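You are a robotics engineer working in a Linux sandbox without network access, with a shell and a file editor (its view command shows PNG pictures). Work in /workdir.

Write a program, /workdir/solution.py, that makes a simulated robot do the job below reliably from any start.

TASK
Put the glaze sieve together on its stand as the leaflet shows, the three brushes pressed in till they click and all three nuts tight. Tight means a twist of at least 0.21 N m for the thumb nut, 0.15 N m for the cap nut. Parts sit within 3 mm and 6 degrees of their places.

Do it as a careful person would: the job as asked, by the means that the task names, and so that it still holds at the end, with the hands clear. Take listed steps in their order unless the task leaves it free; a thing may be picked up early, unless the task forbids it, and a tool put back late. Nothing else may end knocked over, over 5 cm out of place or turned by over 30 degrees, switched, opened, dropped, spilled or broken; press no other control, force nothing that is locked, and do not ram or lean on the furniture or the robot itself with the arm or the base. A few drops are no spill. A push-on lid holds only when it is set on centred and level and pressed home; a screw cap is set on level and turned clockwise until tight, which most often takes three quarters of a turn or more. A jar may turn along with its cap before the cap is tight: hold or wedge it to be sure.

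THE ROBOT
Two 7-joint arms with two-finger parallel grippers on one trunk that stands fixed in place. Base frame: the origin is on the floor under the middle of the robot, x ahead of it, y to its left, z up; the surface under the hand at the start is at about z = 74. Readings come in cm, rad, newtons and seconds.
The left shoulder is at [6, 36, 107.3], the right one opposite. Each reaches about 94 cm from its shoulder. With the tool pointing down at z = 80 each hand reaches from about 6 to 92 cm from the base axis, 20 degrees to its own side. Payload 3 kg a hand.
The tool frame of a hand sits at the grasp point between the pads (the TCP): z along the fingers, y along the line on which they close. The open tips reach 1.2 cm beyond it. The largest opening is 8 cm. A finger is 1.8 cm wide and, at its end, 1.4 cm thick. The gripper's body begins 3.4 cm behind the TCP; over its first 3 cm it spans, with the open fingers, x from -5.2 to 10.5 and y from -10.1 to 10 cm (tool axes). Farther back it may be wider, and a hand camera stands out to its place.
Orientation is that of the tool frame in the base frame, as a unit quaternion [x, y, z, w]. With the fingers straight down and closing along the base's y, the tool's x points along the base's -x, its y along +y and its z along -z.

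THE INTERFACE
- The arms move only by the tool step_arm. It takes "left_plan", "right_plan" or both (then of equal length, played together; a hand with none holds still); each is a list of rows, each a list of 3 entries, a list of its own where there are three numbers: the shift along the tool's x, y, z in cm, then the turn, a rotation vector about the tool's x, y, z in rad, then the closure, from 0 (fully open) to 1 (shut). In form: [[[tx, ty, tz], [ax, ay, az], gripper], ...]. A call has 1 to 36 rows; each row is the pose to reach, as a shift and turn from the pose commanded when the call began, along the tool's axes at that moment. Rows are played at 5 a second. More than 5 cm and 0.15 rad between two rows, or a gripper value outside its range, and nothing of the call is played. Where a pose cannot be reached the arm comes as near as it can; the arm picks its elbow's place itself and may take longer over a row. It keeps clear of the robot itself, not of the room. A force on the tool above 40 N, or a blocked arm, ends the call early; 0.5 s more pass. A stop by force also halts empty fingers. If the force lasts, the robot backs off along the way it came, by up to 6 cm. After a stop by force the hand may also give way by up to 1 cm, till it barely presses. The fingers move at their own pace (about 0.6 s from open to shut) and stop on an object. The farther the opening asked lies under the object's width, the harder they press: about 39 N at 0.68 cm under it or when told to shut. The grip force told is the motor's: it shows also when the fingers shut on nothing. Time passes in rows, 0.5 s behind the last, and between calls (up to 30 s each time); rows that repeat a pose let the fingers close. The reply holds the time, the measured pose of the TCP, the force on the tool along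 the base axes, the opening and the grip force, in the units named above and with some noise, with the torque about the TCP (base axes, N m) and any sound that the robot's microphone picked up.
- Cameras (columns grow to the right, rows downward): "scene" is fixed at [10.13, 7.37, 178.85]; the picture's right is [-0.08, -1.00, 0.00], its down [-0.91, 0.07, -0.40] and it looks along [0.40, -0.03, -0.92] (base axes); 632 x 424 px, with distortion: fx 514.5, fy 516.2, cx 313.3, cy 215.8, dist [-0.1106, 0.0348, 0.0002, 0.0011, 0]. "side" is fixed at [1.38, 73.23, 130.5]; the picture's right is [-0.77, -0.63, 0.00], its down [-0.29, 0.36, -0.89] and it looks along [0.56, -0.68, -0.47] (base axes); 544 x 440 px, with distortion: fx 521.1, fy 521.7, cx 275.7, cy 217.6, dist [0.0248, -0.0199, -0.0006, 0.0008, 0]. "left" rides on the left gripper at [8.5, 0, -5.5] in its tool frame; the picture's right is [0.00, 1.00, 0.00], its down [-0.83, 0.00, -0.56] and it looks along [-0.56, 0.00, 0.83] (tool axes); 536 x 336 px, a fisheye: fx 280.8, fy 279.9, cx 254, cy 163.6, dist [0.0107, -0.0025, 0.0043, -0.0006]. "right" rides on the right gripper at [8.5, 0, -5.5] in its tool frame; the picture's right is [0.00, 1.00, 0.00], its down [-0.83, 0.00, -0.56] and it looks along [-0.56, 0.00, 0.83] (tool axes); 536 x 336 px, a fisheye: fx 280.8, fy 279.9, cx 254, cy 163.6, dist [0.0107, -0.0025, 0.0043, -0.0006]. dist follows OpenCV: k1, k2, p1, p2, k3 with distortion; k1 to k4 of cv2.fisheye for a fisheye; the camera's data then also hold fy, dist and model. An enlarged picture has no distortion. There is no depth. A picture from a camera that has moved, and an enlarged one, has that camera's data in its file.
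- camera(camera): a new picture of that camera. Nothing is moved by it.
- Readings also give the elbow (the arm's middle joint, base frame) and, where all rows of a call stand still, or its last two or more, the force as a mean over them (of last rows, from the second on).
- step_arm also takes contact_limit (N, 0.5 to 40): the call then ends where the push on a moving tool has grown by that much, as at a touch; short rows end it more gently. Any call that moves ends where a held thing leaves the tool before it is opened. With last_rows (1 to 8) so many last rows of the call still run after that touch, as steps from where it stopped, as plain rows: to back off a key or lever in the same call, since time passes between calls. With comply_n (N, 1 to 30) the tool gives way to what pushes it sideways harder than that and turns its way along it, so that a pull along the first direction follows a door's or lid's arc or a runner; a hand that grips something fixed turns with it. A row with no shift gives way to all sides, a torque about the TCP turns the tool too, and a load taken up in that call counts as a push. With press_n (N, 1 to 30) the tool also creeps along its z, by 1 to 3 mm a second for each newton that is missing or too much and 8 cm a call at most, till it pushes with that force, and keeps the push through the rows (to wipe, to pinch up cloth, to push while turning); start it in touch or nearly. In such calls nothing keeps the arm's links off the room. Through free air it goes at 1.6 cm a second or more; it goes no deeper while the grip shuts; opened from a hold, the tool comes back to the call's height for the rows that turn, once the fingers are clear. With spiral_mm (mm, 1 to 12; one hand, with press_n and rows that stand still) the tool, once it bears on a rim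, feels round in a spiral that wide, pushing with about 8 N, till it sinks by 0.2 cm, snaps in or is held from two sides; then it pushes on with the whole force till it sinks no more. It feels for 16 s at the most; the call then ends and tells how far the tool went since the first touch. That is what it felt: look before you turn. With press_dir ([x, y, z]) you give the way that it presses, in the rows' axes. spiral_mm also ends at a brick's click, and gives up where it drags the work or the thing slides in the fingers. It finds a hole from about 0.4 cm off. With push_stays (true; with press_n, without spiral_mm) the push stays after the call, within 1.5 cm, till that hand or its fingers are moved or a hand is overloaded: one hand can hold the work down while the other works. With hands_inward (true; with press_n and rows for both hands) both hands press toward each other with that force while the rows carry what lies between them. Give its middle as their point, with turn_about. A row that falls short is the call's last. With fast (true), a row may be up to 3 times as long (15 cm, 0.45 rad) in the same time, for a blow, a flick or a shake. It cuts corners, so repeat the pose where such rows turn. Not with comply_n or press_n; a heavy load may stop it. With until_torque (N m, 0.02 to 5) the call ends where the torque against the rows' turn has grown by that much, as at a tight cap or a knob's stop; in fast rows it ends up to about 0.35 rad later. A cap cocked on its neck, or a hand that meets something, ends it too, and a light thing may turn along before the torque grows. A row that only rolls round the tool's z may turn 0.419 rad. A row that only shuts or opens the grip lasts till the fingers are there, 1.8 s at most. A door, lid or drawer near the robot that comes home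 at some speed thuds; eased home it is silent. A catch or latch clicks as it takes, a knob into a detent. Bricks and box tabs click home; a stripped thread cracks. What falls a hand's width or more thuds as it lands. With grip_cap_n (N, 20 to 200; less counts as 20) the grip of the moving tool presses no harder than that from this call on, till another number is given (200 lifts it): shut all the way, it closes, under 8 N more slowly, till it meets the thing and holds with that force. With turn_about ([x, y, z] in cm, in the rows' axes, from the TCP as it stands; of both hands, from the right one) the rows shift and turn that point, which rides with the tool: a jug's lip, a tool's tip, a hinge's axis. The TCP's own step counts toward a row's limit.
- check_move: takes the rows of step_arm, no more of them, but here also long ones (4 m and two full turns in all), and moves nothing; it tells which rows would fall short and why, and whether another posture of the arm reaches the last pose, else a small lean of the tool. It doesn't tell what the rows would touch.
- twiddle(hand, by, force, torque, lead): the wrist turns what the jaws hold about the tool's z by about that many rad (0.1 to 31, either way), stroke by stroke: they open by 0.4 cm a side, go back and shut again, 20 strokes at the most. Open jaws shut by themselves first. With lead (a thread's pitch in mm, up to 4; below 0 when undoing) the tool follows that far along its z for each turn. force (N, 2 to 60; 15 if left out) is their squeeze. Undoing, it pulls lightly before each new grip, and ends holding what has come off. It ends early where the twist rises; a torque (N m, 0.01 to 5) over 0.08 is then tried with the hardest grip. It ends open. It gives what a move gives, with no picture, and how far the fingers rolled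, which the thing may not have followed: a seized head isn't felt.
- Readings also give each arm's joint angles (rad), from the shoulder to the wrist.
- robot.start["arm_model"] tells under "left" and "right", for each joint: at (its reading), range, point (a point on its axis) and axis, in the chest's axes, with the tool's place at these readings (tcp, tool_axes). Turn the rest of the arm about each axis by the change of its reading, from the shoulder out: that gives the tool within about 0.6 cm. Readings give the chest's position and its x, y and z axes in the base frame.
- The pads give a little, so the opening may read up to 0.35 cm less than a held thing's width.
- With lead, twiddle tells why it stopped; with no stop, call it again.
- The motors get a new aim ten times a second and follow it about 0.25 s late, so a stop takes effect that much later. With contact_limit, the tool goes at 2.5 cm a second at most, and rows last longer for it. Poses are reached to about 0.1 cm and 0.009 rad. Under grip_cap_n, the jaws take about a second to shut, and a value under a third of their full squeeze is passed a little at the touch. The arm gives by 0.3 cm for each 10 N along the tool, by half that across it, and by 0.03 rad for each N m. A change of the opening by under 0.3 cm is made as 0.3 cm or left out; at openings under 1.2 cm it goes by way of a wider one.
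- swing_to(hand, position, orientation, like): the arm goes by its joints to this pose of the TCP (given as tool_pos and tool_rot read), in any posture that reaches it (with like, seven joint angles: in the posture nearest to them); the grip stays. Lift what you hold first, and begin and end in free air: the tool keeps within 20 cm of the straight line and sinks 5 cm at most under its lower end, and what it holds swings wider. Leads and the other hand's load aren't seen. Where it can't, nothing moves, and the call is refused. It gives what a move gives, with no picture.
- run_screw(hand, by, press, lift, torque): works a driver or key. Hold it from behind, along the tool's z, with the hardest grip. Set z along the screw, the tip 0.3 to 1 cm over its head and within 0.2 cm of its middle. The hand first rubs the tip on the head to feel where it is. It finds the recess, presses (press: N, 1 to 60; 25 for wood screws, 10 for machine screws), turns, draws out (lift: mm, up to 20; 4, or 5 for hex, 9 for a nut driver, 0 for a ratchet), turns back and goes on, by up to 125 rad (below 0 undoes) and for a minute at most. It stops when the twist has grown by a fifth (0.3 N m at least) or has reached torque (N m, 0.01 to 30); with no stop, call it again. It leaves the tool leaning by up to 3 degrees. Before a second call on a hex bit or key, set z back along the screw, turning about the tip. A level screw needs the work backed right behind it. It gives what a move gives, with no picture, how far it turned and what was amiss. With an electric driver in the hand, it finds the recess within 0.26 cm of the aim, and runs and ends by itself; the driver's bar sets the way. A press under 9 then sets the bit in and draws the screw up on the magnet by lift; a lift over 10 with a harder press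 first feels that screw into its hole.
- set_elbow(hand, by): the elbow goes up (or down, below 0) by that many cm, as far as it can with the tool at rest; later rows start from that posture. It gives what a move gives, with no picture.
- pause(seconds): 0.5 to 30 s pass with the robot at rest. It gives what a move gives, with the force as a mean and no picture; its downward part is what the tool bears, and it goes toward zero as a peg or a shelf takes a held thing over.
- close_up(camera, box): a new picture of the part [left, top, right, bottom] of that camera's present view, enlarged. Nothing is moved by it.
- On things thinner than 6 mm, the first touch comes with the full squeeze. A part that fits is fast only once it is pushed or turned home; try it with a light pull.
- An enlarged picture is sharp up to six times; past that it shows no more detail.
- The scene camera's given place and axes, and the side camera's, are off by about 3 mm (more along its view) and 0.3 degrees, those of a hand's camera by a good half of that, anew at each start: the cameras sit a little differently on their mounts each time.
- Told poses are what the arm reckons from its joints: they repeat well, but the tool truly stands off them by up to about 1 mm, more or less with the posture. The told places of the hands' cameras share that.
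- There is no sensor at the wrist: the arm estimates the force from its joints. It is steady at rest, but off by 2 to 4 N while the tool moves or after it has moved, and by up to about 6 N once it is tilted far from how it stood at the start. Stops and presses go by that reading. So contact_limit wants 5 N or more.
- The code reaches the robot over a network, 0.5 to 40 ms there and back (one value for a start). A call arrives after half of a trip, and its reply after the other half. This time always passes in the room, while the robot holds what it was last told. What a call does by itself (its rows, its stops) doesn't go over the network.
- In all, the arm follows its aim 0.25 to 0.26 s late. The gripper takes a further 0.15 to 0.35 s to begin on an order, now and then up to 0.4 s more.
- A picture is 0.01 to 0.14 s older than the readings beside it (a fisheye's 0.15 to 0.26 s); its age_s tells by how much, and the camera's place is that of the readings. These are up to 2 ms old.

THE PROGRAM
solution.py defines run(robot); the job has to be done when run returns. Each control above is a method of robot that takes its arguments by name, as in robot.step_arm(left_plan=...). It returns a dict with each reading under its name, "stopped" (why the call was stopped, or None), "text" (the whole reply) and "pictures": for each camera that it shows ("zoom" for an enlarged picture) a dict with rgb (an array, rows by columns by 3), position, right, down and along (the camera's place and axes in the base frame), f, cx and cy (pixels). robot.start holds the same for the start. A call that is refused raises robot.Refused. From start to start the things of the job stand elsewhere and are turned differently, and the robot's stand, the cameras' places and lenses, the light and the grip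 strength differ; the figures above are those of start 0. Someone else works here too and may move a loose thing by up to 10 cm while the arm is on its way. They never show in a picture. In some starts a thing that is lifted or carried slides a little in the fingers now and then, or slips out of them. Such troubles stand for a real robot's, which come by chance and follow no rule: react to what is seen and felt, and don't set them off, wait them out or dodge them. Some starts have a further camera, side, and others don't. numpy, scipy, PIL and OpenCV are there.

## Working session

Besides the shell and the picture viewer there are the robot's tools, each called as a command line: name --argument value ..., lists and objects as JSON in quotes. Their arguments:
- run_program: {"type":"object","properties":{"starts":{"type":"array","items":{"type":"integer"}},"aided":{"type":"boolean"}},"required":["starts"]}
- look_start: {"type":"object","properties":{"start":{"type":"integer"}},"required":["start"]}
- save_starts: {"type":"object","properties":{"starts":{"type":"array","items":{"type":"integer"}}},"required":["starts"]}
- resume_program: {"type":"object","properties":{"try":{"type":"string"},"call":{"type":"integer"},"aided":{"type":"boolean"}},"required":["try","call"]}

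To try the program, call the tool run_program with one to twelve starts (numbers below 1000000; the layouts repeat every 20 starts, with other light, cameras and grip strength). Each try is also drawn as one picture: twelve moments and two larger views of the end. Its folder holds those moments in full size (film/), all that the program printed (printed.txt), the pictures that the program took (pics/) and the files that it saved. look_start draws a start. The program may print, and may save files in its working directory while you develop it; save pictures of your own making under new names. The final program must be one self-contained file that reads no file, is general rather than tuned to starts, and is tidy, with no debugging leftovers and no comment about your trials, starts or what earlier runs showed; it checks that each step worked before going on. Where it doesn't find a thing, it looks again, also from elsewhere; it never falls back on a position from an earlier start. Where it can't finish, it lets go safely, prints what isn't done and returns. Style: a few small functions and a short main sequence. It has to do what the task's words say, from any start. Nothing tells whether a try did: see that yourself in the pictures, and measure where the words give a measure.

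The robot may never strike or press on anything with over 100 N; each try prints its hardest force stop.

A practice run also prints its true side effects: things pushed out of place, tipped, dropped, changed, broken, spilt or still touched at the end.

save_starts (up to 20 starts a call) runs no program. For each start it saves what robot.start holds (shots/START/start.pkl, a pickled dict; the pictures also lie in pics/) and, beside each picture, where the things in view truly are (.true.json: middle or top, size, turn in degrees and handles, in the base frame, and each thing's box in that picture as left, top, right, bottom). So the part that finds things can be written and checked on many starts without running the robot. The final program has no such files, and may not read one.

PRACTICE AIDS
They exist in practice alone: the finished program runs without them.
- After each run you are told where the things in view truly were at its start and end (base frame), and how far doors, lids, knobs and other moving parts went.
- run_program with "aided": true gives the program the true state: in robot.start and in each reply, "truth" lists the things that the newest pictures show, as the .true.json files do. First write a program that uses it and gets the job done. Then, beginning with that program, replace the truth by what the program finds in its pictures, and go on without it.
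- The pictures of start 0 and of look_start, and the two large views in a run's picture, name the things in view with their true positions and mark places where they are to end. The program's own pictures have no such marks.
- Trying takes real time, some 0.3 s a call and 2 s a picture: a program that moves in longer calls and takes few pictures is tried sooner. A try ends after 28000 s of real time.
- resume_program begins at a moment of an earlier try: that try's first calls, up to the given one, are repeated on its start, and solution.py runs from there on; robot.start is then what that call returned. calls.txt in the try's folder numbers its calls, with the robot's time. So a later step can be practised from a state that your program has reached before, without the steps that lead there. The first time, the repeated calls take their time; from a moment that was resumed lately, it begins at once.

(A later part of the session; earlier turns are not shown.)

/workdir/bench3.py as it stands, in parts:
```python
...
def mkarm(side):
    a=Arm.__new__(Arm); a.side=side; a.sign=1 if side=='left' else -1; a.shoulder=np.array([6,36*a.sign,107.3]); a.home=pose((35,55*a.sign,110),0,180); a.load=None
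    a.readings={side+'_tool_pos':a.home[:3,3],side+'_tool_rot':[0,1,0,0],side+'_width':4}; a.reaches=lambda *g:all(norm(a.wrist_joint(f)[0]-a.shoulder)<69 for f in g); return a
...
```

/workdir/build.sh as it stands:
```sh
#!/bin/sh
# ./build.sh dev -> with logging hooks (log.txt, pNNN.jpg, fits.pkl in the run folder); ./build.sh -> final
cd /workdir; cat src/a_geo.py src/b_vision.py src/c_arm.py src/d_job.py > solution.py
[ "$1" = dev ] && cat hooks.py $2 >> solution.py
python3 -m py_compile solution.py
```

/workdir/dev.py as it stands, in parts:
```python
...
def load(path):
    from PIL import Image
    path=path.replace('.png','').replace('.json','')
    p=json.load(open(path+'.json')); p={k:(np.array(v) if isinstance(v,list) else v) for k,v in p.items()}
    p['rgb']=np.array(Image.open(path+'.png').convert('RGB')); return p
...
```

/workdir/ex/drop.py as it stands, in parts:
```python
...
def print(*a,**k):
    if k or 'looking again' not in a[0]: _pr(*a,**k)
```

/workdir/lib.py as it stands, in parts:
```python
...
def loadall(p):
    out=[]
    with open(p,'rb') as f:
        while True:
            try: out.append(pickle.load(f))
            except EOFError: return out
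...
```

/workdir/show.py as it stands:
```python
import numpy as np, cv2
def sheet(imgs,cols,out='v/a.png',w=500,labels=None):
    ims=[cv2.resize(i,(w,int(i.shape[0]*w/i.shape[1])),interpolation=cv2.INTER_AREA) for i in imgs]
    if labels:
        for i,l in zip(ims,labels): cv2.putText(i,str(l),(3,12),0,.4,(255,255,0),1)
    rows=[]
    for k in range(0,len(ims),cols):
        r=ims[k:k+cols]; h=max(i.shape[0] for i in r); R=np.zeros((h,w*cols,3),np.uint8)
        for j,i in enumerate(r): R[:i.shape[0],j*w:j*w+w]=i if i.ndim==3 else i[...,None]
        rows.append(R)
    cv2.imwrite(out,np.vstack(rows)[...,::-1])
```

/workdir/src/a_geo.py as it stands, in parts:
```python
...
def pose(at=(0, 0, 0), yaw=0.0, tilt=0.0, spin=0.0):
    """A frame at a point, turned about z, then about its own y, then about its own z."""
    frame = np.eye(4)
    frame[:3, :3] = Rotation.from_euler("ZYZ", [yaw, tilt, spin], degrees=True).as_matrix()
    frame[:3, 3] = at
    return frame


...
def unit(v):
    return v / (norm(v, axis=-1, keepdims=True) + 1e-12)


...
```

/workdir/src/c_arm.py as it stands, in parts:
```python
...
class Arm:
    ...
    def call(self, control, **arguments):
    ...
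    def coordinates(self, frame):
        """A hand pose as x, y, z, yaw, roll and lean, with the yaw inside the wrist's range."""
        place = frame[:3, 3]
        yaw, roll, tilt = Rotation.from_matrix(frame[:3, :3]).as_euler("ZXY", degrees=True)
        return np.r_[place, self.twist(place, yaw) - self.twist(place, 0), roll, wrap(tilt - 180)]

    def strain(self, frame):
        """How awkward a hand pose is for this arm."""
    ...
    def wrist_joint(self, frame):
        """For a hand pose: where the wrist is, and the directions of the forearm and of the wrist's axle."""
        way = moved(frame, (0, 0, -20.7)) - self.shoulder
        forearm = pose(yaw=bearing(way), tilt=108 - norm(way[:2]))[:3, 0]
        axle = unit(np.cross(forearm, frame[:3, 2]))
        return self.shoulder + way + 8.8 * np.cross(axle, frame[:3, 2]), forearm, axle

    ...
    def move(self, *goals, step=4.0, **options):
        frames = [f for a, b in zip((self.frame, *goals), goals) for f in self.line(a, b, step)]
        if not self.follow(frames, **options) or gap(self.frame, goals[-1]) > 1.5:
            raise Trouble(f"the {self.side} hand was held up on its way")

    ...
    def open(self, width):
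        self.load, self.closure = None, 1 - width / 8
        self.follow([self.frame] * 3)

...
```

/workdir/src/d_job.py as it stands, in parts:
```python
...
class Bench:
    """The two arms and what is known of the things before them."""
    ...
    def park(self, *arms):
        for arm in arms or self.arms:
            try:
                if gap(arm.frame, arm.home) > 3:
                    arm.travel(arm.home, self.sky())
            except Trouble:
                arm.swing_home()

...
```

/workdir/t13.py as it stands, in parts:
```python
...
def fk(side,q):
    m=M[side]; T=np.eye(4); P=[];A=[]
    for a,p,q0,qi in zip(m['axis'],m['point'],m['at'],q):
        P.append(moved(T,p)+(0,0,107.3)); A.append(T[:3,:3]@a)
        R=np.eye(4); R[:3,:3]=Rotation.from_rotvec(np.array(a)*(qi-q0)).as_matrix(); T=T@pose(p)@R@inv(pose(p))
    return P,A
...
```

```bash
cd /workdir; cat resid.py
```

```text
import re,glob,sys,collections,numpy as np
R=collections.defaultdict(list); C=collections.defaultdict(list)
for f in sorted(glob.glob('runs/0*_start*/log.txt')):
    if f[5:8]<sys.argv[1]: continue
    for l in open(f):
        if 'MOUNT' in l: name=l.split('MOUNT ')[1].split(' call')[0]
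        elif 'aim goal' in l: g=float(l.split('[')[1].split()[2])
        elif "'contact_limit': 10" in l or "'press_n': 9" in l: z=float(l.split('[')[1].split(']')[0].split(',')[2])
        elif 'set_in ok' in l: R[name].append(z-g)
        elif 'fit is_seated' in l: c=[float(x) for x in l.split(' d [')[1].split(']')[0].split()]
        elif 'leave_seated ok' in l: C[name].append(c)
for k in R:
    c=np.array(C[k]); print(k,len(R[k]),'resid',np.percentile(R[k],[0,50]).round(2),np.sort(R[k])[-4:].round(2),'seen dz',np.percentile(c[:,2],[0,50]).round(2),np.sort(c[:,2])[-4:].round(2),'dxy',np.sort(np.hypot(c[:,0],c[:,1]))[-3:].round(2))
```

```bash
cd /workdir && cat > t26.py <<'E'
import glob,sys
for f in sorted(glob.glob('runs/0*_start*/log.txt')):
    if f[5:8]<'025': continue
    out=[];name=None
    for l in open(f):
        if 'MOUNT' in l: name=l.split('MOUNT ')[1].split(' call')[0]
        elif name!=sys.argv[1]: continue
        elif 'aim goal' in l: G=[float(x) for x in l.split('[')[1].split(']')[0].split()]; g=G[2]
        elif "'contact_limit': 10" in l or "'press_n': 9" in l:
            z=float(l.split('[')[1].split(']')[0].split(',')[2]); out.append(('L' if 'limit' in l else 'F')+'%.2f'%(z-g)+('(%.1f %.1f)'%tuple(G[4:]) if 'limit' in l else ''))
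        elif 'fit is_seated' in l: out.append('seen'+l.split(' d [')[1].split(']')[0].split()[2])
    if out: print(f[5:-8],*out)
E
python3 t26.py bush; echo; python3 t26.py crank
```

```text
025_start2 L-0.04(-0.4 -20.2) L-0.04(-0.4 -20.2)
029_start104 L0.00(-0.5 0.1) L-0.01(-0.5 0.1)
029_start114 L-0.04(-0.3 0.1) L-0.06(-0.3 0.1)
029_start116 L0.01(-0.3 -0.4) L0.01(-0.3 -0.4)
034_start101 L-0.02(0.4 -0.4) L-0.03(0.4 -0.4)
034_start109 L0.01(-0.0 -1.0) L-0.02(-0.0 -1.0)
034_start112 L0.42(-0.2 -1.0)
035_start205 L0.65(-0.0 -20.4) F-0.14 seen-0.03
035_start206 L1.11(-0.0 -10.2) F0.14 seen0.22 seen0.2
035_start207 L0.01(0.0 -1.1) L0.00(0.0 -1.1) seen-0.04
035_start208 L0.03(-0.1 -10.6) L0.02(-0.1 -10.6) seen0.01
035_start210 L0.79(0.1 -1.2) F0.53 L3.15(0.0 -2.9) F0.50 L0.46(-0.2 -2.7) F0.11 seen0.09
035_start211 L-0.04(0.4 -20.3) L-0.04(0.4 -20.3) seen-0.05
035_start213 L0.42(-0.0 -11.7) L0.04(-0.0 -11.7) seen-0.
035_start216 L0.04(-0.3 -0.8) L0.04(-0.3 -0.8) seen-0.03
035_start218 L0.00(0.4 -10.3) L0.00(0.4 -10.3) seen-0.02

025_start2 L-0.11(-0.3 -0.2)
029_start114 L-0.10(-0.3 -0.6)
029_start116 L-0.07(0.2 0.2)
034_start101 L-0.18(0.1 0.4)
034_start109 L-0.17(0.6 10.2)
034_start112 L-0.02(0.4 1.0)
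035_start205 L0.02(0.2 10.2) seen-0.09
035_start206 L0.97(0.1 0.0) L1.02(0.1 0.2) F1.02 L1.01(-0.0 0.1) F0.95 L0.96(0.1 -9.2) L0.93(0.1 -9.7) F0.91 L0.89(0.2 -8.8) F0.85 L0.92(-0.1 -8.9) L0.92(-0.2 -9.2) F0.81 L0.93(-0.2 -11.6) F0.87 L0.98(-0.3 -9.6) L0.94(-0.4 -9.5) F0.91 L0.89(-0.2 -13.2) F0.87 L0.97(-0.5 -9.6) L0.96(-0.9 -9.6) F0.96 L0.96(-0.0 -14.2) F1.03 L0.98(-0.6 -9.5) L0.95(-0.9 -9.4) F0.88 L0.93(-0.8 -9.8) F0.99
035_start207 L-0.13(0.2 0.2) seen-0.11
035_start210 L1.06(-0.1 0.0) L1.04(0.1 0.2) F1.13 L1.04(0.2 -4.7) F1.04 L1.06(0.1 -0.3) L1.08(0.0 0.5) F1.06 L1.03(-0.0 -0.4) F1.03 L1.07(0.0 -0.0) L1.06(-0.0 -0.1) F0.97 L1.03(0.0 -4.1) F1.04 L1.11(-0.1 0.0) L1.04(-0.2 -3.2) F0.95 L0.98(-0.4 -3.5) F0.98 L1.12(-0.0 0.2) L1.07(0.0 0.5) F1.06 L1.07(0.0 -0.1) F1.12 L1.00(-0.1 0.1) L1.09(0.2 0.8) F1.10 L1.06(0.5 0.9) F1.10
035_start213 L-0.24(-0.1 -1.0) seen-0.21
035_start216 L-0.16(-0.1 -1.1) seen-0.12
035_start218 L0.98(0.6 -11.2) L0.96(0.8 -11.6) F0.16 seen0.06
```

```bash
cd /workdir && W=260 ./lt 035 204 14; cat runs/035_start204/printed.txt; echo; W=260 ./lt 035 211 8; cat runs/035_start211/printed.txt; cat t13.py; python3 - <<'E'
import pickle,numpy as np
np.set_printoptions(precision=2,suppress=True,linewidth=200)
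d=pickle.load(open('/workdir/shots/0/start.pkl','rb'))
for s in ('left','right'):
    m=d['arm_model'][s]
    print(s, m if not isinstance(m,dict) else {k:v for k,v in m.items()})
E
```

```text
38 === MOUNT screen call 59
38 open_spot 0 None
38 open_spot 88 hopper 9.2 left [ 77 12 80 20 0 -45] [ 49 -30 80 -30 0 -45]
88 step_arm 73 left {} [60.56, -12.6, 97.07] F [0.2, -3.4, -0.2] w 0.41 ['left hand out of reach, approached as far as the arm can: row 25 (row 25: joint 1 at its end (1 is at the shou']
88 stand_down TROUBLE the left hand was held up on its way
90 step_arm 75 left {} [60.56, -12.59, 97.06] F [0.2, -3.3, -0.4] w 0.41 ['left hand out of reach, approached as far as the arm can: row 1 (row 1: joint 1 at its end (1 is at the should']
90 stand_down TROUBLE the left hand was held up on its way
90 free_hands TROUBLE the left hand was held up on its way
91 step_arm 77 left {} [60.56, -12.59, 97.06] F [0.2, -3.4, -0.6] w 0.41 ['left hand out of reach, approached as far as the arm can: row 1 (row 1: joint 1 at its end (1 is at the should']
91 stand_down TROUBLE the left hand was held up on its way
91 free_hands TROUBLE the left hand was held up on its way
the left hand was held up on its way; looking again
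Stopped: the left hand was held up on its way. Not done: screen, rotor, brush 1, brush 2, brush 3, hopper, bridge, bush, left thumb nut, right thumb nut, crank, cap nut.
real 181 s

519 === MOUNT bush call 336
529 seat 56 bush 3.1 left [ 51 11 77 -20 0 -20] [ 63 7 90 -70 0 -20]
576 === MOUNT thumb nut call 374
576 seat 150 thumb nut 0.9 left [ 42 11 76 -80 0 -10] [ 61 17 91 -71 0 -10]
789 === MOUNT thumb nut call 433
796 seat 150 thumb nut 2.1 right [ 53 -2 76 60 0 -20] [ 65 -3 91 79 0 -20]
1020 step_arm 492 right {} [63.51, 3.65, 96.04] F [1.0, 1.3, -0.3] w 4.17 ['right hand out of reach, approached as far as the arm can: row 4 (row 4: joint 1 at its end (1 is at the shoul']
1020 read_rotor TROUBLE the right hand was held up on its way
Stopped: the right hand was held up on its way. Not done: crank, cap nut.
real 890 s
from bench3 import *
M=pickle.load(open('/workdir/shots/0/start.pkl','rb'))['arm_model']
def fk(side,q):
    m=M[side]; T=np.eye(4); P=[];A=[]
    for a,p,q0,qi in zip(m['axis'],m['point'],m['at'],q):
        P.append(moved(T,p)+(0,0,107.3)); A.append(T[:3,:3]@a)
        R=np.eye(4); R[:3,:3]=Rotation.from_rotvec(np.array(a)*(qi-q0)).as_matrix(); T=T@pose(p)@R@inv(pose(p))
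    return P,A
if __name__=='__main__':
  arm=mkarm('right')
  for h,p,r,q,e in loadall('runs/031_start103/joints.pkl')[-42:]:
    F=pose(p); F[:3,:3]=Rotation.from_quat(r).as_matrix(); P,A=fk(h,q); m,f,a=arm.wrist_joint(F)
    if P[5][2]<97: print(np.array(p),'wrist',P[5],m,'axle',A[5],a,'fore',A[4],f)
left {'at': [-0.02112, -0.12252, 0.0644, 2.23315, 0.00908, 1.03114, 0.03822], 'range': [[-2.86234, 2.86234], [-1.72788, 1.72788], [-2.86234, 2.86234], [0.10472, 3.03687], [-2.86234, 2.86234], [-0.57596, 3.12414], [-3.64774, 2.07694]], 'point': [[6.0, 36.0, 0.0], [6.0, 36.0, 0.0], [2.14, 35.92, 31.36], [10.32, 35.56, 32.37], [47.47, 34.07, 19.7], [47.47, 34.07, 19.7], [56.25, 33.73, 8.99]], 'axis': [[0.0, 0.0, -1.0], [-0.0212, 0.9998, 0.0], [0.1221, 0.0026, -0.9925], [0.0428, 0.9991, 0.0079], [-0.857, 0.0327, 0.5143], [0.0381, 0.9993, 0.0001], [0.0006, -0.0001, 1.0]], 'slides': [False, False, False, False, False, False, False], 'tcp': [56.25, 33.74, -1.01], 'tool_axes': [[-1.0, 0.0, 0.0006], [0.0, 1.0, 0.0001], [-0.0006, 0.0001, -1.0]]}
right {'at': [0.26704, 0.27995, 0.07784, 1.75266, -0.02443, 1.11003, 0.35081], 'range': [[-2.86234, 2.86234], [-1.72788, 1.72788], [-2.86234, 2.86234], [0.10472, 3.03687], [-2.86234, 2.86234], [-0.57596, 3.12414], [-3.64774, 2.07694]], 'point': [[6.0, -36.0, 0.0], [6.0, -36.0, 0.0], [14.42, -33.7, 30.37], [21.88, -30.99, 28.1], [57.67, -18.04, 18.4], [57.67, -18.04, 18.4], [65.92, -15.0, 7.7]], 'axis': [[0.0, 0.0, 1.0], [-0.2639, 0.9646, 0.0], [0.2665, 0.0729, 0.9611], [-0.3352, 0.9419, 0.0215], [0.8406, 0.3092, -0.4448], [-0.3455, 0.9384, -0.0004], [0.0, -0.0004, -1.0]], 'slides': [False, False, False, False, False, False, False], 'tcp': [65.92, -15.0, -2.3], 'tool_axes': [[-1.0, -0.0019, 0.0], [-0.0019, 1.0, -0.0004], [0.0, -0.0004, -1.0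]]}
```

```bash
cd /workdir && cat > t27.py <<'E'
from lib import *
def show(run,side,sl):
    J=[e for e in loadall(f'runs/{run}/joints.pkl') if e[0]==side]; last=None
    for i,(h,p,r,q,e) in list(enumerate(J))[sl]:
        if last is None or abs(np.array(q)-last).max()>0.08:
            F=pose(p); F[:3,:3]=Rotation.from_quat(r).as_matrix()
            print(i,np.array(p).round(),Rotation.from_matrix(F[:3,:3]).as_euler('ZXY',degrees=True).round(),np.array(q),np.array(e).round()); last=np.array(q)
if __name__=='__main__':
    show('035_start204','left',slice(None)); print()
    show('035_start211','right',slice(-60,None))
E
OMP_NUM_THREADS=1 python3 t27.py; grep "out of reach" runs/035_start211/log.txt runs/035_start204/log.txt | cut -c1-500 | head -3; grep -h "check " runs/035_*/log.txt | cut -c10-150 | sed 's/row [0-9, ]*//; s/row [0-9]*//; s/short by.*//' | sort | uniq -c
```

```text
0 [ 33.   3. 115.] [ -0.  -0. 180.] [ 0.7  -0.41  0.15  2.28  0.06  1.27  0.82] [  1.  39. 139.]
1 [ 35.  55. 110.] [ -0.  -0. 180.] [ 0.23 -0.86 -0.67  2.58 -0.5   1.33 -0.12] [-12.  46. 133.]
5 [77. 12. 85.] [ 20.  -0. 135.] [ 2.67 -1.28 -1.96  1.67 -2.15  1.2   1.77] [ 37.  44. 113.]
8 [77. 12. 80.] [ 20.   0. 135.] [ 2.67 -1.4  -1.97  1.64 -2.26  1.2   1.78] [ 38.  44. 110.]
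11 [ 61. -13.  97.] [ -9.  -0. 135.] [ 2.85 -1.5  -1.54  1.85 -2.27  1.46  1.45] [ 38.  37. 110.]

76 [ 35. -55. 110.] [ -0.  -0. 180.] [ 0.45 -1.03 -0.8   2.57 -0.67  1.46  0.04] [-13. -52. 129.]
79 [ 72. -23.  80.] [-53.  -0. 156.] [ 2.67 -1.01 -2.25  1.72 -1.44  1.05  2.02] [ 35. -44. 120.]
83 [ 72. -23.  76.] [-53.   0. 156.] [ 2.65 -1.14 -2.22  1.68 -1.57  1.08  2.06] [ 36. -45. 116.]
86 [63.  5. 95.] [ 99.   0. 156.] [ 2.7  -1.33 -1.68  1.63 -1.09  1.11 -0.65] [ 37. -42. 114.]
96 [ 35. -55. 110.] [   0.    0. -180.] [ 0.65 -1.19 -0.89  2.52 -0.81  1.61  0.18] [-12. -58. 124.]
99 [53. -2. 80.] [ 60.   0. 160.] [ 2.45 -1.4  -1.89  2.13 -1.74  0.89  0.45] [ 35. -50. 110.]
103 [53. -2. 76.] [ 60.  -0. 160.] [ 2.47 -1.45 -1.96  2.1  -1.83  0.86  0.46] [ 36. -50. 108.]
109 [53. -2. 86.] [ 60.   0. 160.] [ 2.4  -1.34 -1.77  2.18 -1.63  0.95  0.41] [ 34. -51. 113.]
110 [65. -2. 93.] [ 79.  -0. 160.] [ 2.49 -1.4  -1.64  1.8  -1.33  1.13 -0.27] [ 36. -48. 112.]
120 [65. -3. 95.] [  75.    0. -180.] [ 2.7  -1.23 -1.68  1.59 -1.23  1.46 -0.19] [ 37. -41. 117.]
128 [65. -2. 90.] [  74.    0. -180.] [ 2.75 -1.12 -1.89  1.61 -1.11  1.27 -0.22] [ 36. -40. 119.]
132 [65. -3. 94.] [  -4.   -0. -180.] [ 2.78 -0.96 -1.96  1.62 -0.94  1.23  1.09] [ 35. -39. 123.]
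133 [64.  4. 96.] [   5.    0. -180.] [ 2.86 -1.37 -1.55  1.46 -1.37  1.61  1.1 ] [ 38. -37. 114.]
135 [ 35. -55. 110.] [  -0.    0. -180.] [ 0.83 -1.43 -0.92  2.51 -0.94  1.81  0.33] [-10. -63. 117.]
runs/035_start211/log.txt: 886 1020   step_arm 492 right {} [63.51, 3.65, 96.04] F [1.0, 1.3, -0.3] w 4.17 ['right hand out of reach, approached as far as the arm can: row 4 (row 4: joint 1 at its end (1 is at the shoul']
runs/035_start204/log.txt: 178   88   step_arm 73 left {} [60.56, -12.6, 97.07] F [0.2, -3.4, -0.2] w 0.41 ['left hand out of reach, approached as far as the arm can: row 25 (row 25: joint 1 at its end (1 is at the shou']
runs/035_start204/log.txt: 179   90   step_arm 75 left {} [60.56, -12.59, 97.06] F [0.2, -3.3, -0.4] w 0.41 ['left hand out of reach, approached as far as the arm can: row 1 (row 1: joint 1 at its end (1 is at the should']
     12    check left hand would fall short: (: joint 1 at its end (1 is at the shoulder); 
      1    check left hand would fall short: (: joint 4 at its end (1 is at the shoulder); 
      2    check left hand would fall short: (: the arm is stretched; 
      1    check left hand would fall short: (: the arm would meet the robot's body; 
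      1    check right hand would fall short: (: joint 1 at its end (1 is at the shoulder); 
      5    check right hand would fall short: (: joint 2, 4 at its end (1 is at the shoulder); 
      4    check right hand would fall short: (: joint 2, 5 at its end (1 is at the shoulder); 
      1    check right hand would fall short: (: joint 4, 7 at its end (1 is at the shoulder); 
      5    check right hand would fall short: (: joint 5 at its end (1 is at the shoulder); 
      8    check right hand would fall short: (: the arm would meet the robot's body; 
```

```bash
cd /workdir && cat > t28.py <<'E'
from t13 import *
import glob
def swivel(h,q):
    P,A=fk(h,q); s,e,w=P[0],P[3],P[5]; u=unit(w-s); up=unit(np.array([0,0,1.])-u[2]*u); side=np.cross(up,u)*(1 if h=='left' else -1)
    return np.degrees(np.arctan2((e-s)@side,(e-s)@up))
if __name__=='__main__':
  for f in sorted(glob.glob('runs/%s_*/joints.pkl'%sys.argv[1])):
    J=loadall(f)
    for side in ('left','right'):
        out=[];last=None
        for h,p,r,q,e in J:
            if h!=side: continue
            home=norm(np.array(p)[:2]-(35,55*(1 if h=='left' else -1)))<3 or abs(p[1])>50
            if home!=last: out.append(('H' if home else '')+('f' if q[1]<0 else '')+'%d'%swivel(h,q)); last=home
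        print(f[5:-11],side[0],*out)
E
OMP_NUM_THREADS=1 python3 t28.py 035; grep -h "leant\|blocked" runs/035_*/log.txt | cut -c1-250
```

```text
035_start204 l f-4 Hf38 f63
035_start204 r f-3 Hf15 2 Hf14
035_start205 l f1 Hf17 1 Hf17 6 Hf32 -16 H-32 f26 Hf54 f46 Hf65 f63 Hf52
035_start205 r f0 Hf24 -32 Hf34 -28 Hf42 f44 Hf45 -27 Hf19 17 Hf-16
035_start206 l 0 Hf16 3 Hf16 0 Hf6 10 Hf9 1 Hf0 16 Hf11 0 Hf17 -1 Hf22 0 Hf24 f0 Hf18 0 Hf21 -2 Hf22 -1 Hf24 f0 Hf20 1 Hf15
035_start206 r f-2 Hf15 f0 Hf38 -33 Hf51 f50 Hf75 f71 Hf84 f83 Hf83 f77 Hf85 f80 Hf84
035_start207 l f-4 Hf17 0 Hf16 -1 Hf-22 f-16 Hf-27 14 Hf-15 7 Hf-10 f-6 H63
035_start207 r f-2 Hf16 0 Hf25 2 Hf35 -1 Hf36 -7 Hf53 f76 Hf12
035_start208 l f0 Hf19 0 Hf20 -3 Hf30 -3 Hf33 -6 Hf0 15 Hf3 3 Hf4 3 Hf5 3 Hf7 f-5 Hf2 4 Hf4 3 Hf5 f-7 Hf0
035_start208 r f0 Hf19 -1 Hf12 -33 Hf30 -8 Hf23 -1 Hf37 -6 Hf52 f41 Hf66 f65 Hf73 f66 Hf84 f76 Hf81 f79 Hf84
035_start210 l f-1 Hf19 -2 Hf23 1 H-4 -39 H-31 f32 Hf57 f51 Hf59 f54 Hf62 f58 Hf63 f59 Hf62 f22 Hf56 f51 Hf59 f55 Hf63 f57 Hf61 f22 Hf56 f51 Hf59
035_start210 r f-1 Hf17 4 Hf17 2 Hf9 f0 Hf13 -3 Hf-29 24 Hf6 18 Hf3 -4 Hf-2 3 Hf5 0 Hf10 0 Hf17 0 Hf24
035_start211 l f-3 Hf16 3 Hf15 0 Hf18 0 Hf2 3 Hf7 -1 Hf-1
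035_start211 r f-2 Hf18 -6 Hf14 -2 Hf37 -15 Hf53 f41 Hf68 f73 Hf86
035_start213 l 0 Hf18 3 Hf18 -2 Hf17 -12 Hf26 2 Hf-7 17 Hf-7 f-2 Hf-16 0 Hf-14
035_start213 r f0 Hf14 0 Hf2 7 Hf16 8 Hf23 10 Hf22 11 Hf16 2 Hf26 -1 Hf22
035_start216 l 0 Hf21 0 Hf23 0 Hf22 f0 Hf23 -4 Hf28 -4 Hf-4 23 H63 41 Hf-28
035_start216 r 0 Hf14 4 Hf14 f-74 Hf-72 f-24 Hf-43 f-3 Hf-20 35 Hf-2 15 H64 44 Hf11 f71 Hf11
035_start218 l f-1 Hf18 3 Hf17 0 Hf8 3 Hf15 4 Hf30 -37 Hf47 3 Hf-13 -2 Hf-11
035_start218 r f0 Hf13 9 Hf7 0 Hf32 -4 Hf46 f63 Hf54 f64 Hf87
 879  876   step_arm 495 right {'contact_limit': 12} [82.54, -8.19, 79.26] F [0.5, -0.8, -1.9] w 3.74 ['the right forearm leant on something, up to 27 N']
 881  877   pause 496 right {} [82.54, -8.19, 79.26] F [0.5, -0.8, -2.0] w 3.74 ['the right forearm leant on something, up to 27 N']
 885  879   step_arm 498 right {'contact_limit': 12} [82.72, -8.11, 79.35] F [1.8, -3.1, -1.3] w 3.74 ['the right forearm leant on something, up to 46 N', 'stopped in row 3 (right hand): the arm was blocked (forearm on something outside); the command
 887  882   step_arm 499 right {} [82.71, -8.1, 88.89] F [-1.0, -0.6, 0.7] w 3.74 ['the right forearm leant on something, up to 12 N']
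 297  200   step_arm 138 right {'contact_limit': 12} [57.69, -18.24, 78.66] F [0.2, -1.3, 0.4] w 3.93 ['the right forearm leant on something, up to 43 N', 'stopped in row 4 (right hand): the arm was blocked (forearm on something outside); the command
 299  202   step_arm 139 right {} [57.7, -18.21, 88.96] F [0.5, -0.6, 0.1] w 3.93 ['the right forearm leant on something, up to 4 N']
```

```bash
cd /workdir && cat > t27.py <<'E'
from t28 import *
def show(run,side,sl):
    J=[e for e in loadall(f'runs/{run}/joints.pkl') if e[0]==side]; last=None; arm=mkarm(side)
    for i,(h,p,r,q,e) in list(enumerate(J))[sl]:
        if last is None or abs(np.array(q)-last).max()>0.12:
            F=pose(p); F[:3,:3]=Rotation.from_quat(r).as_matrix(); P,A=fk(h,q); m,f,a=arm.wrist_joint(F)
            print(i,arm.coordinates(F).round(),np.array(q),'sw %d'%swivel(h,q),'werr %.1f'%norm(P[5]-m),'par %.2f'%(f@F[:3,2]),'str %.1f'%arm.strain(F)); last=np.array(q)
if __name__=='__main__':
    show(sys.argv[1],sys.argv[2],slice(*[int(a) for a in sys.argv[3:5]]))
E
export OMP_NUM_THREADS=1; python3 t27.py 035_start216 right 0 70; echo; python3 t27.py 035_start205 right 0 300; W=200 ./lt 035 216 40 | head -14
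```

```text
0 [ 60. -29. 105.   0.   0.   0.] [ 0.09  0.02  0.04  2.1  -0.    1.02  0.13] sw 0 werr 0.1 par 0.80 str 0.2
1 [ 35. -55. 110.   0.   0.  -0.] [-0.23 -0.69 -0.3   2.61 -0.2   1.21 -0.4 ] sw 14 werr 1.8 par 0.96 str 0.0
4 [56. -4. 98. -6. -0.  0.] [ 0.29  0.25  0.3   2.   -0.09  0.91  0.74] sw 4 werr 0.6 par 0.75 str 0.4
7 [ 35. -55. 110.  -0.   0.  -0.] [-0.25 -0.69 -0.29  2.61 -0.19  1.2  -0.4 ] sw 14 werr 1.8 par 0.96 str 0.0
10 [ 33. -23.  88.  26.  -0. -10.] [-0.56 -1.3   1.5   3.    1.6   1.2  -0.92] sw -74 werr 16.2 par 1.00 str 0.1
15 [ 34. -13.  88. 104.   0.   0.] [-0.65 -1.26  1.53  2.72  1.4   1.3  -2.03] sw -72 werr 7.6 par 0.95 str 0.7
19 [ 34. -13.  81. 103.  -0.   0.] [-0.72 -1.26  1.77  2.69  1.61  1.2  -2.06] sw -72 werr 8.2 par 0.95 str 0.6
25 [51. -3. 92. 64.  0.  0.] [-1.23 -1.27  1.58  2.07  1.31  1.42 -1.25] sw -74 werr 6.5 par 0.79 str 0.0
35 [ 57. -19.  87. 110.  -0.  10.] [-1.45 -1.28  1.71  2.15  1.26  1.18 -2.29] sw -71 werr 8.3 par 0.79 str 0.1
37 [ 57. -18.  80. 110.  -0.  10.] [-1.5  -1.34  1.85  2.12  1.38  1.09 -2.3 ] sw -71 werr 8.5 par 0.79 str 0.1
40 [ 58. -18.  89. 110.  -1.   9.] [-1.45 -1.24  1.68  2.14  1.23  1.19 -2.27] sw -70 werr 8.2 par 0.80 str 0.1
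42 [ 35. -55. 110.   0.   0.   0.] [-1.85 -1.25  0.9   2.52  0.84  1.66 -1.38] sw -72 werr 6.8 par 0.96 str 0.0
45 [ 57. -16.  98. 192.   0.  28.] [-1.17 -0.43  1.66  2.45  0.97  0.29 -3.64] sw -24 werr 16.4 par 0.99 str 0.9
46 [ 58. -14.  98. 203.  -0.  30.] [-1.5  -0.16  2.    2.44  0.66  0.13 -3.64] sw -8 werr 17.0 par 1.00 str 4.1
49 [ 34. -14.  98.  38.  -0.  -0.] [-0.56 -1.17  1.19  2.69  1.06  1.36 -0.81] sw -65 werr 6.8 par 0.95 str 0.5
51 [ 35. -55. 110.   0.   0.   0.] [-1.48 -0.91  0.72  2.57  0.56  1.38 -1.1 ] sw -43 werr 4.4 par 0.96 str 0.0
54 [ 55. -35.  98. 181.   0.  30.] [-0.41 -0.14  0.51  2.7   0.43  0.04 -3.47] sw -3 werr 17.4 par 0.99 str 1.1
57 [ 57. -21.  86. -31.  -0.  13.] [-1.78 -0.86  1.93  2.08  1.04  1.22  0.12] sw -45 werr 4.3 par 0.66 str 0.5
58 [ 57. -18.  84. -70.   0.  10.] [-1.7  -0.93  1.93  2.14  1.28  1.1   0.71] sw -48 werr 4.7 par 0.79 str 1.1
62 [ 57. -18.  77. -70.  -0.  10.] [-1.78 -1.02  2.06  2.09  1.38  1.05  0.67] sw -49 werr 5.1 par 0.78 str 1.1
66 [53. -0. 97. 64.  0. 10.] [-1.48 -0.67  1.97  1.85  0.56  1.22 -0.84] sw -35 werr 4.0 par 0.60 str 0.1
68 [53. -0. 88. 64. -0. 10.] [-1.55 -0.8   2.1   1.89  0.68  1.08 -0.88] sw -38 werr 4.4 par 0.59 str 0.0

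0 [ 50. -12. 109.   0.   0.   0.] [ 0.4  -0.16  0.1   2.19  0.02  1.11  0.48] sw 0 werr 0.2 par 0.85 str 0.3
1 [ 35. -55. 110.   0.   0.   0.] [-0.02 -0.75 -0.48  2.6  -0.33  1.25 -0.28] sw 24 werr 2.7 par 0.96 str 0.0
5 [ 70. -29.  80. -37.   0. -24.] [ 0.94  0.89 -0.74  2.    0.71  0.27  0.45] sw -32 werr 8.2 par 0.87 str 0.5
12 [ 66.  11.  95.  92.  -0. -24.] [ 0.41  0.7   0.25  1.46  0.27  0.79 -1.2 ] sw 9 werr 1.7 par 0.71 str 1.8
23 [ 54. -22.  81.  60.  -0. -20.] [-0.15  0.4   0.46  2.46  0.79  0.11 -1.58] sw 10 werr 0.8 par 0.93 str 0.0
27 [ 54. -22.  77.  60.  -0. -20.] [-0.19  0.55  0.51  2.42  0.81 -0.   -1.64] sw 15 werr 0.2 par 0.94 str 0.0
31 [ 67.  12.  96.  42.  -0. -20.] [ 0.92  0.68 -0.32  1.5   0.35  0.66 -0.27] sw -11 werr 1.4 par 0.84 str 1.5
37 [ 67.  12.  90.  45.   0. -21.] [ 0.85  0.76 -0.22  1.54  0.36  0.51 -0.35] sw -8 werr 1.4 par 0.86 str 1.3
41 [ 35. -55. 110.  -0.   0.   0.] [ 0.17 -0.81 -0.63  2.58 -0.46  1.31 -0.16] sw 34 werr 3.6 par 0.95 str 0.0
44 [ 78. -13.  80.   0.   0. -24.] [ 0.85  1.   -0.58  1.58  0.78  0.36 -0.1 ] sw -28 werr 6.0 par 0.89 str 1.1
45 [ 82.  -8.  80.  -0.  -0. -27.] [ 0.82  1.19 -0.63  1.27  0.7   0.45  0.08] sw -33 werr 5.0 par 0.86 str 2.8
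49 [ 83.  -8.  89.  -0.   1. -28.] [ 0.86  1.03 -0.67  1.34  0.64  0.52  0.1 ] sw -32 werr 4.9 par 0.87 str 2.4
51 [ 35. -55. 110.  -0.  -0.  -0.] [ 0.3  -0.91 -0.71  2.58 -0.55  1.37 -0.06] sw 42 werr 4.5 par 0.96 str 0.0
54 [ 76. -14.  80.  43.   0. -23.] [ 2.66 -1.14 -2.27  1.62 -1.09  0.51  0.07] sw 44 werr 7.7 par 0.87 str 0.6
55 [ 82.  -8.  80.  50.   0. -27.] [ 2.85 -1.36 -2.19  1.21 -1.    0.63 -0.21] sw 54 werr 6.0 par 0.82 str 2.8
62 [ 51.  -7.  77.  80.  -0. -27.] [ 2.44 -1.1  -2.17  2.23 -1.48  0.36 -0.06] sw 51 werr 14.1 par 0.90 str 0.0
69 [ 35. -55. 110.   0.   0.  -0.] [ 0.34 -0.93 -0.75  2.57 -0.59  1.38 -0.05] sw 45 werr 4.8 par 0.96 str 0.0
72 [67.  3. 95. 77.  0.  0.] [ 1.06  0.79 -0.69  1.39  0.52  1.15 -1.05] sw -27 werr 2.4 par 0.58 str 1.9
78 [67.  2. 90. 77. -0. -0.] [ 0.45  0.72  0.14  1.46 -0.11  0.96 -0.73] sw 5 werr 0.6 par 0.59 str 1.7
79 [67.  2. 90. 77.  0.  0.] [ 0.35  0.74  0.27  1.45 -0.22  0.98 -0.68] sw 10 werr 1.0 par 0.59 str 1.7
80 [67.  2. 94. 33.  0. -0.] [ 0.44  0.67  0.16  1.44 -0.12  1.03  0.04] sw 5 werr 0.5 par 0.59 str 1.9
81 [67. 12. 96.  2. -0. -0.] [ 0.63  0.88  0.08  1.02 -0.07  1.24  0.67] sw 3 werr 0.2 par 0.51 str 4.4
84 [ 35. -55. 110.   0.  -0.   0.] [-0.12 -0.71 -0.39  2.59 -0.27  1.24 -0.34] sw 19 werr 2.1 par 0.96 str 0.0
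86 [  61.    3.   93.   60.   -0. -100.] [-0.04  0.64  0.5   2.12  2.39  1.23 -3.07] sw 17 werr 2.2 par 0.27 str 0.0
87 [  64.    7.   93.   61.   -0. -100.] [ 0.04  0.73  0.5   1.95  2.41  1.15 -3.07] sw 18 werr 2.4 par 0.35 str 0.0
90 [  61.    3.   93.   61.   -0. -100.] [-0.03  0.64  0.48  2.12  2.38  1.24 -3.06] sw 16 werr 2.2 par 0.27 str 0.0
91 [ 35. -55. 110.   0.   0.  -0.] [-0.98 -0.7   0.34  2.61  0.24  1.21 -0.8 ] sw -16 werr 1.7 par 0.96 str 0.0
570 === MOUNT bridge call 401
570 seat 0 None
570 open_spot 0 None
582 slide 12 bridge 13.2 right [ 67 -15 76 145 0 -0] [ 61 -17 76 145 0 -0]
604 slide ok
604 seat 1 bridge 5.7 right [ 62 -19 76 88 0 -24] [ 51 -5 89 84 -0 -24]
639 === MOUNT bush call 444
639 seat 150 bush 1.3 right [ 56 -25 76 60 0 0] [51 -3 90 84 0 0]
678 === MOUNT thumb nut call 472
678 seat 60 thumb nut 3.9 right [ 68 3 75 -20 0 0] [52 6 90 84 0 0]
696 step_arm 484 right {} [67.41, 3.28, 80.45] F [-0.1, -0.7, -0.4] w 0.0 ['stopped in row 4 (right hand): the held thing left the tool; the commanded pose is now the measured one']
696 set_in TROUBLE the thumb nut slipped out of the fingers
708 seat 0 None
708 seat 150 thumb nut 1.4 left [ 32 3 75 -100 0 0] [ 52 6 90 -96 0 0]
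```

```bash
cd /workdir && cat > ex/elbow.py <<'E'
def _run(robot):
    bench=Bench(robot); bench.park(); arm=bench.arms[1]
    def show(t,r=None):
        R=arm.readings; print(t,'t%.1f'%R['time_s'],arm.coordinates(arm.frame).round(1),np.array(R['right_joint angles']),np.array(R['right_elbow']).round(), [l for l in r['text'].split('\n') if not l.startswith(('left','right_','right j','chest','time_s'))] if r else '')
    def up(by=30):
        try: show('  up',arm.call('set_elbow',hand='right',by=by))
        except Trouble as e: print(e)
    def go(x,y,z,yaw=0,lean=0):
        try: arm.move(pose((x,y,z),yaw,180+lean))
        except Trouble as e: print(e)
        show('go')
    show('home'); up(); up()
    go(33,-23,100,26,-10); go(33,-23,88,26,-10); up(); go(33,-23,100,26,-10); up(); go(57,-19,100,110,10); up()
    go(35,-55,110); up(); go(70,-29,95,-37,-24); up(); go(54,-22,90,60,-20); up(); go(57,-16,98,192,28); up()
    go(35,-55,110); up(); up(-10); go(72,-23,100,-53,-24); up(); go(63,5,105,99,-24); up(); go(35,-55,110); up(); go(63,5,105,99,-24); up()
    go(42,-11,95,60); up(); go(35,-10,95,60); up(); go(63,5,100,60); up()
E
./build.sh dev ex/elbow.py
```

```text
(no output)
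```

run_program --starts '[205]' --aided true

```text
start 205: the program ran to its end; ended at 87 s after 40 calls; force stops 0; side effects: none; picture: runs/036_start205/film.png
truly, at the start (base frame, cm): mesh screen middle [51.7, 46.2, 75.8], turned -114.0 degrees; brush rotor middle [55.0, -12.0, 78.9], turned -59.0 degrees; sieve hopper middle [72.7, 34.9, 77.0], turned 111.0 degrees; sieve bridge middle [70.8, -29.8, 74.6], turned 143.0 degrees; brass bush middle [54.2, -22.2, 75.1], turned 115.0 degrees; sieve crank middle [78.2, 10.4, 76.3], turned 97.0 degrees; sieve brush middle [58.6, -2.2, 75.7], turned -8.0 degrees; sieve brush middle [48.2, 8.5, 75.7], turned -162.0 degrees; sieve brush middle [76.4, 1.7, 75.7], turned 42.0 degrees; thumb nut middle [53.6, 24.4, 74.7], turned -163.0 degrees; thumb nut middle [48.0, 25.4, 74.7], turned 31.0 degrees; cap nut middle [82.3, -8.3, 74.9], turned -55.0 degrees; catch bowl middle [66.7, 12.1, 76.3], turned 2.0 degrees
truly, at the end (base frame, cm): mesh screen middle [51.7, 46.2, 75.8], turned -114.0 degrees; brush rotor middle [55.0, -12.0, 78.9], turned -59.0 degrees; sieve hopper middle [72.7, 34.9, 77.0], turned 111.0 degrees; sieve bridge middle [70.8, -29.8, 74.6], turned 143.0 degrees; brass bush middle [54.2, -22.2, 75.1], turned 115.0 degrees; sieve crank middle [78.2, 10.4, 76.3], turned 97.0 degrees; sieve brush middle [58.6, -2.2, 75.7], turned -8.0 degrees; sieve brush middle [48.2, 8.5, 75.7], turned -162.0 degrees; sieve brush middle [76.4, 1.7, 75.7], turned 42.0 degrees; thumb nut middle [53.6, 24.4, 74.7], turned -163.0 degrees; thumb nut middle [48.0, 25.4, 74.7], turned 31.0 degrees; cap nut middle [82.3, -8.3, 74.9], turned -55.0 degrees; catch bowl middle [66.7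, 12.1, 76.3], turned 2.0 degrees; leaflet middle [97.8, 17.9, 87.3], turned -84.0 degrees
9.] ['right hand out of reach, approached as far as the arm can: row 1']
go t50.2 [ 35.1 -55.1 110.    0.2  -0.   -0.1] [-1.34 -0.83  0.64  2.58  0.47  1.31 -1.01] [  6. -17. 134.] 
  up t51.6 [ 35.1 -55.1 109.9   0.2   0.    0. ] [-0.84 -0.67  0.23  2.61  0.15  1.2  -0.72] [ -1. -25. 137.] ['right hand out of reach, approached as far as the arm can: row 1']
  up t53.4 [ 35.1 -55.1 110.    0.3  -0.   -0.1] [-1.69 -1.08  0.85  2.55  0.73  1.5  -1.26] [ 15. -12. 127.] []
go t56.9 [ 72.1 -23.1  99.9 -53.2  -0.2 -23.8] [-1.79 -1.46  1.47  1.72  1.22  1.3   0.57] [ 21.  -7. 112.] 
  up t59.4 [ 72.  -23.1 100.  -53.2  -0.2 -23.8] [-2.44 -0.42  2.65  1.8  -0.27  0.82  1.36] [ 23. -26. 133.] ['right hand out of reach, approached as far as the arm can: row 1']
go t64.3 [ 62.9   4.9 105.   99.1  -0.1 -23.7] [-2.02 -0.51  2.43  1.59  0.81  1.14 -1.59] [ 20. -20. 132.] 
  up t65.4 [ 63.    5.  105.   98.8  -0.2 -23.9] [-2.16 -0.47  2.61  1.6   0.71  1.09 -1.54] [ 21. -21. 132.] ['right hand out of reach, approached as far as the arm can: row 1']
go t69.7 [ 35.2 -55.2 109.8   0.2   0.2   0.2] [-2.57  1.11  2.27  2.54 -0.75  1.54  0.12] [-12. -55. 126.] 
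  up t70.8 [ 35.2 -55.2 110.    0.3   0.2   0.2] [-2.85  0.88  2.43  2.57 -0.54  1.35 -0.09] [-12. -47. 132.] ['right hand out of reach, approached as far as the arm can: row 1']
go t75.7 [ 63.2   4.8 104.9  99.   -0.1 -23.9] [-0.38  0.82  1.22  1.61 -0.47  1.   -0.89] [ 32. -38. 127.] 
  up t77.2 [ 63.2   4.8 105.   99.   -0.1 -23.9] [-0.    0.49  0.65  1.63  0.11  0.94 -1.22] [ 27. -31. 132.] ['right hand out of reach, approached as far as the arm can: row 1']
go t80.5 [ 42.  -10.8  94.9  60.3  -0.2  -0.1] [ 0.   -0.16  0.62  2.57  0.14  0.7  -0.54] [  8. -31. 140.] 
  up t81.4 [ 42.  -10.8  94.9  59.7  -0.2  -0.1] [ 0.   -0.16  0.62  2.57  0.14  0.7  -0.53] [  8. -31. 140.] ['right hand out of reach, approached as far as the arm can: row 1']
go t82.3 [ 34.9 -10.   95.   60.    0.1   0.2] [ 0.13 -0.34  0.64  2.72  0.3   0.73 -0.54] [  1. -32. 139.] 
  up t83.5 [ 35.  -10.   95.1  60.1   0.2   0.3] [ 0.47 -0.29  0.27  2.72  0.12  0.71 -0.41] [  4. -35. 140.] ['right hand out of reach, approached as far as the arm can: row 1']
go t86.6 [ 63.    5.  100.2  60.1   0.   -0.2] [ 0.44  0.55  0.23  1.49 -0.13  1.12 -0.35] [ 26. -24. 130.] 
  up t87.5 [ 63.    5.  100.1  60.1   0.1  -0.2] [ 0.44  0.55  0.23  1.49 -0.13  1.12 -0.35] [ 26. -24. 130.] ['right hand out of reach, approached as far as the arm can: row 1']
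real 42 s
```

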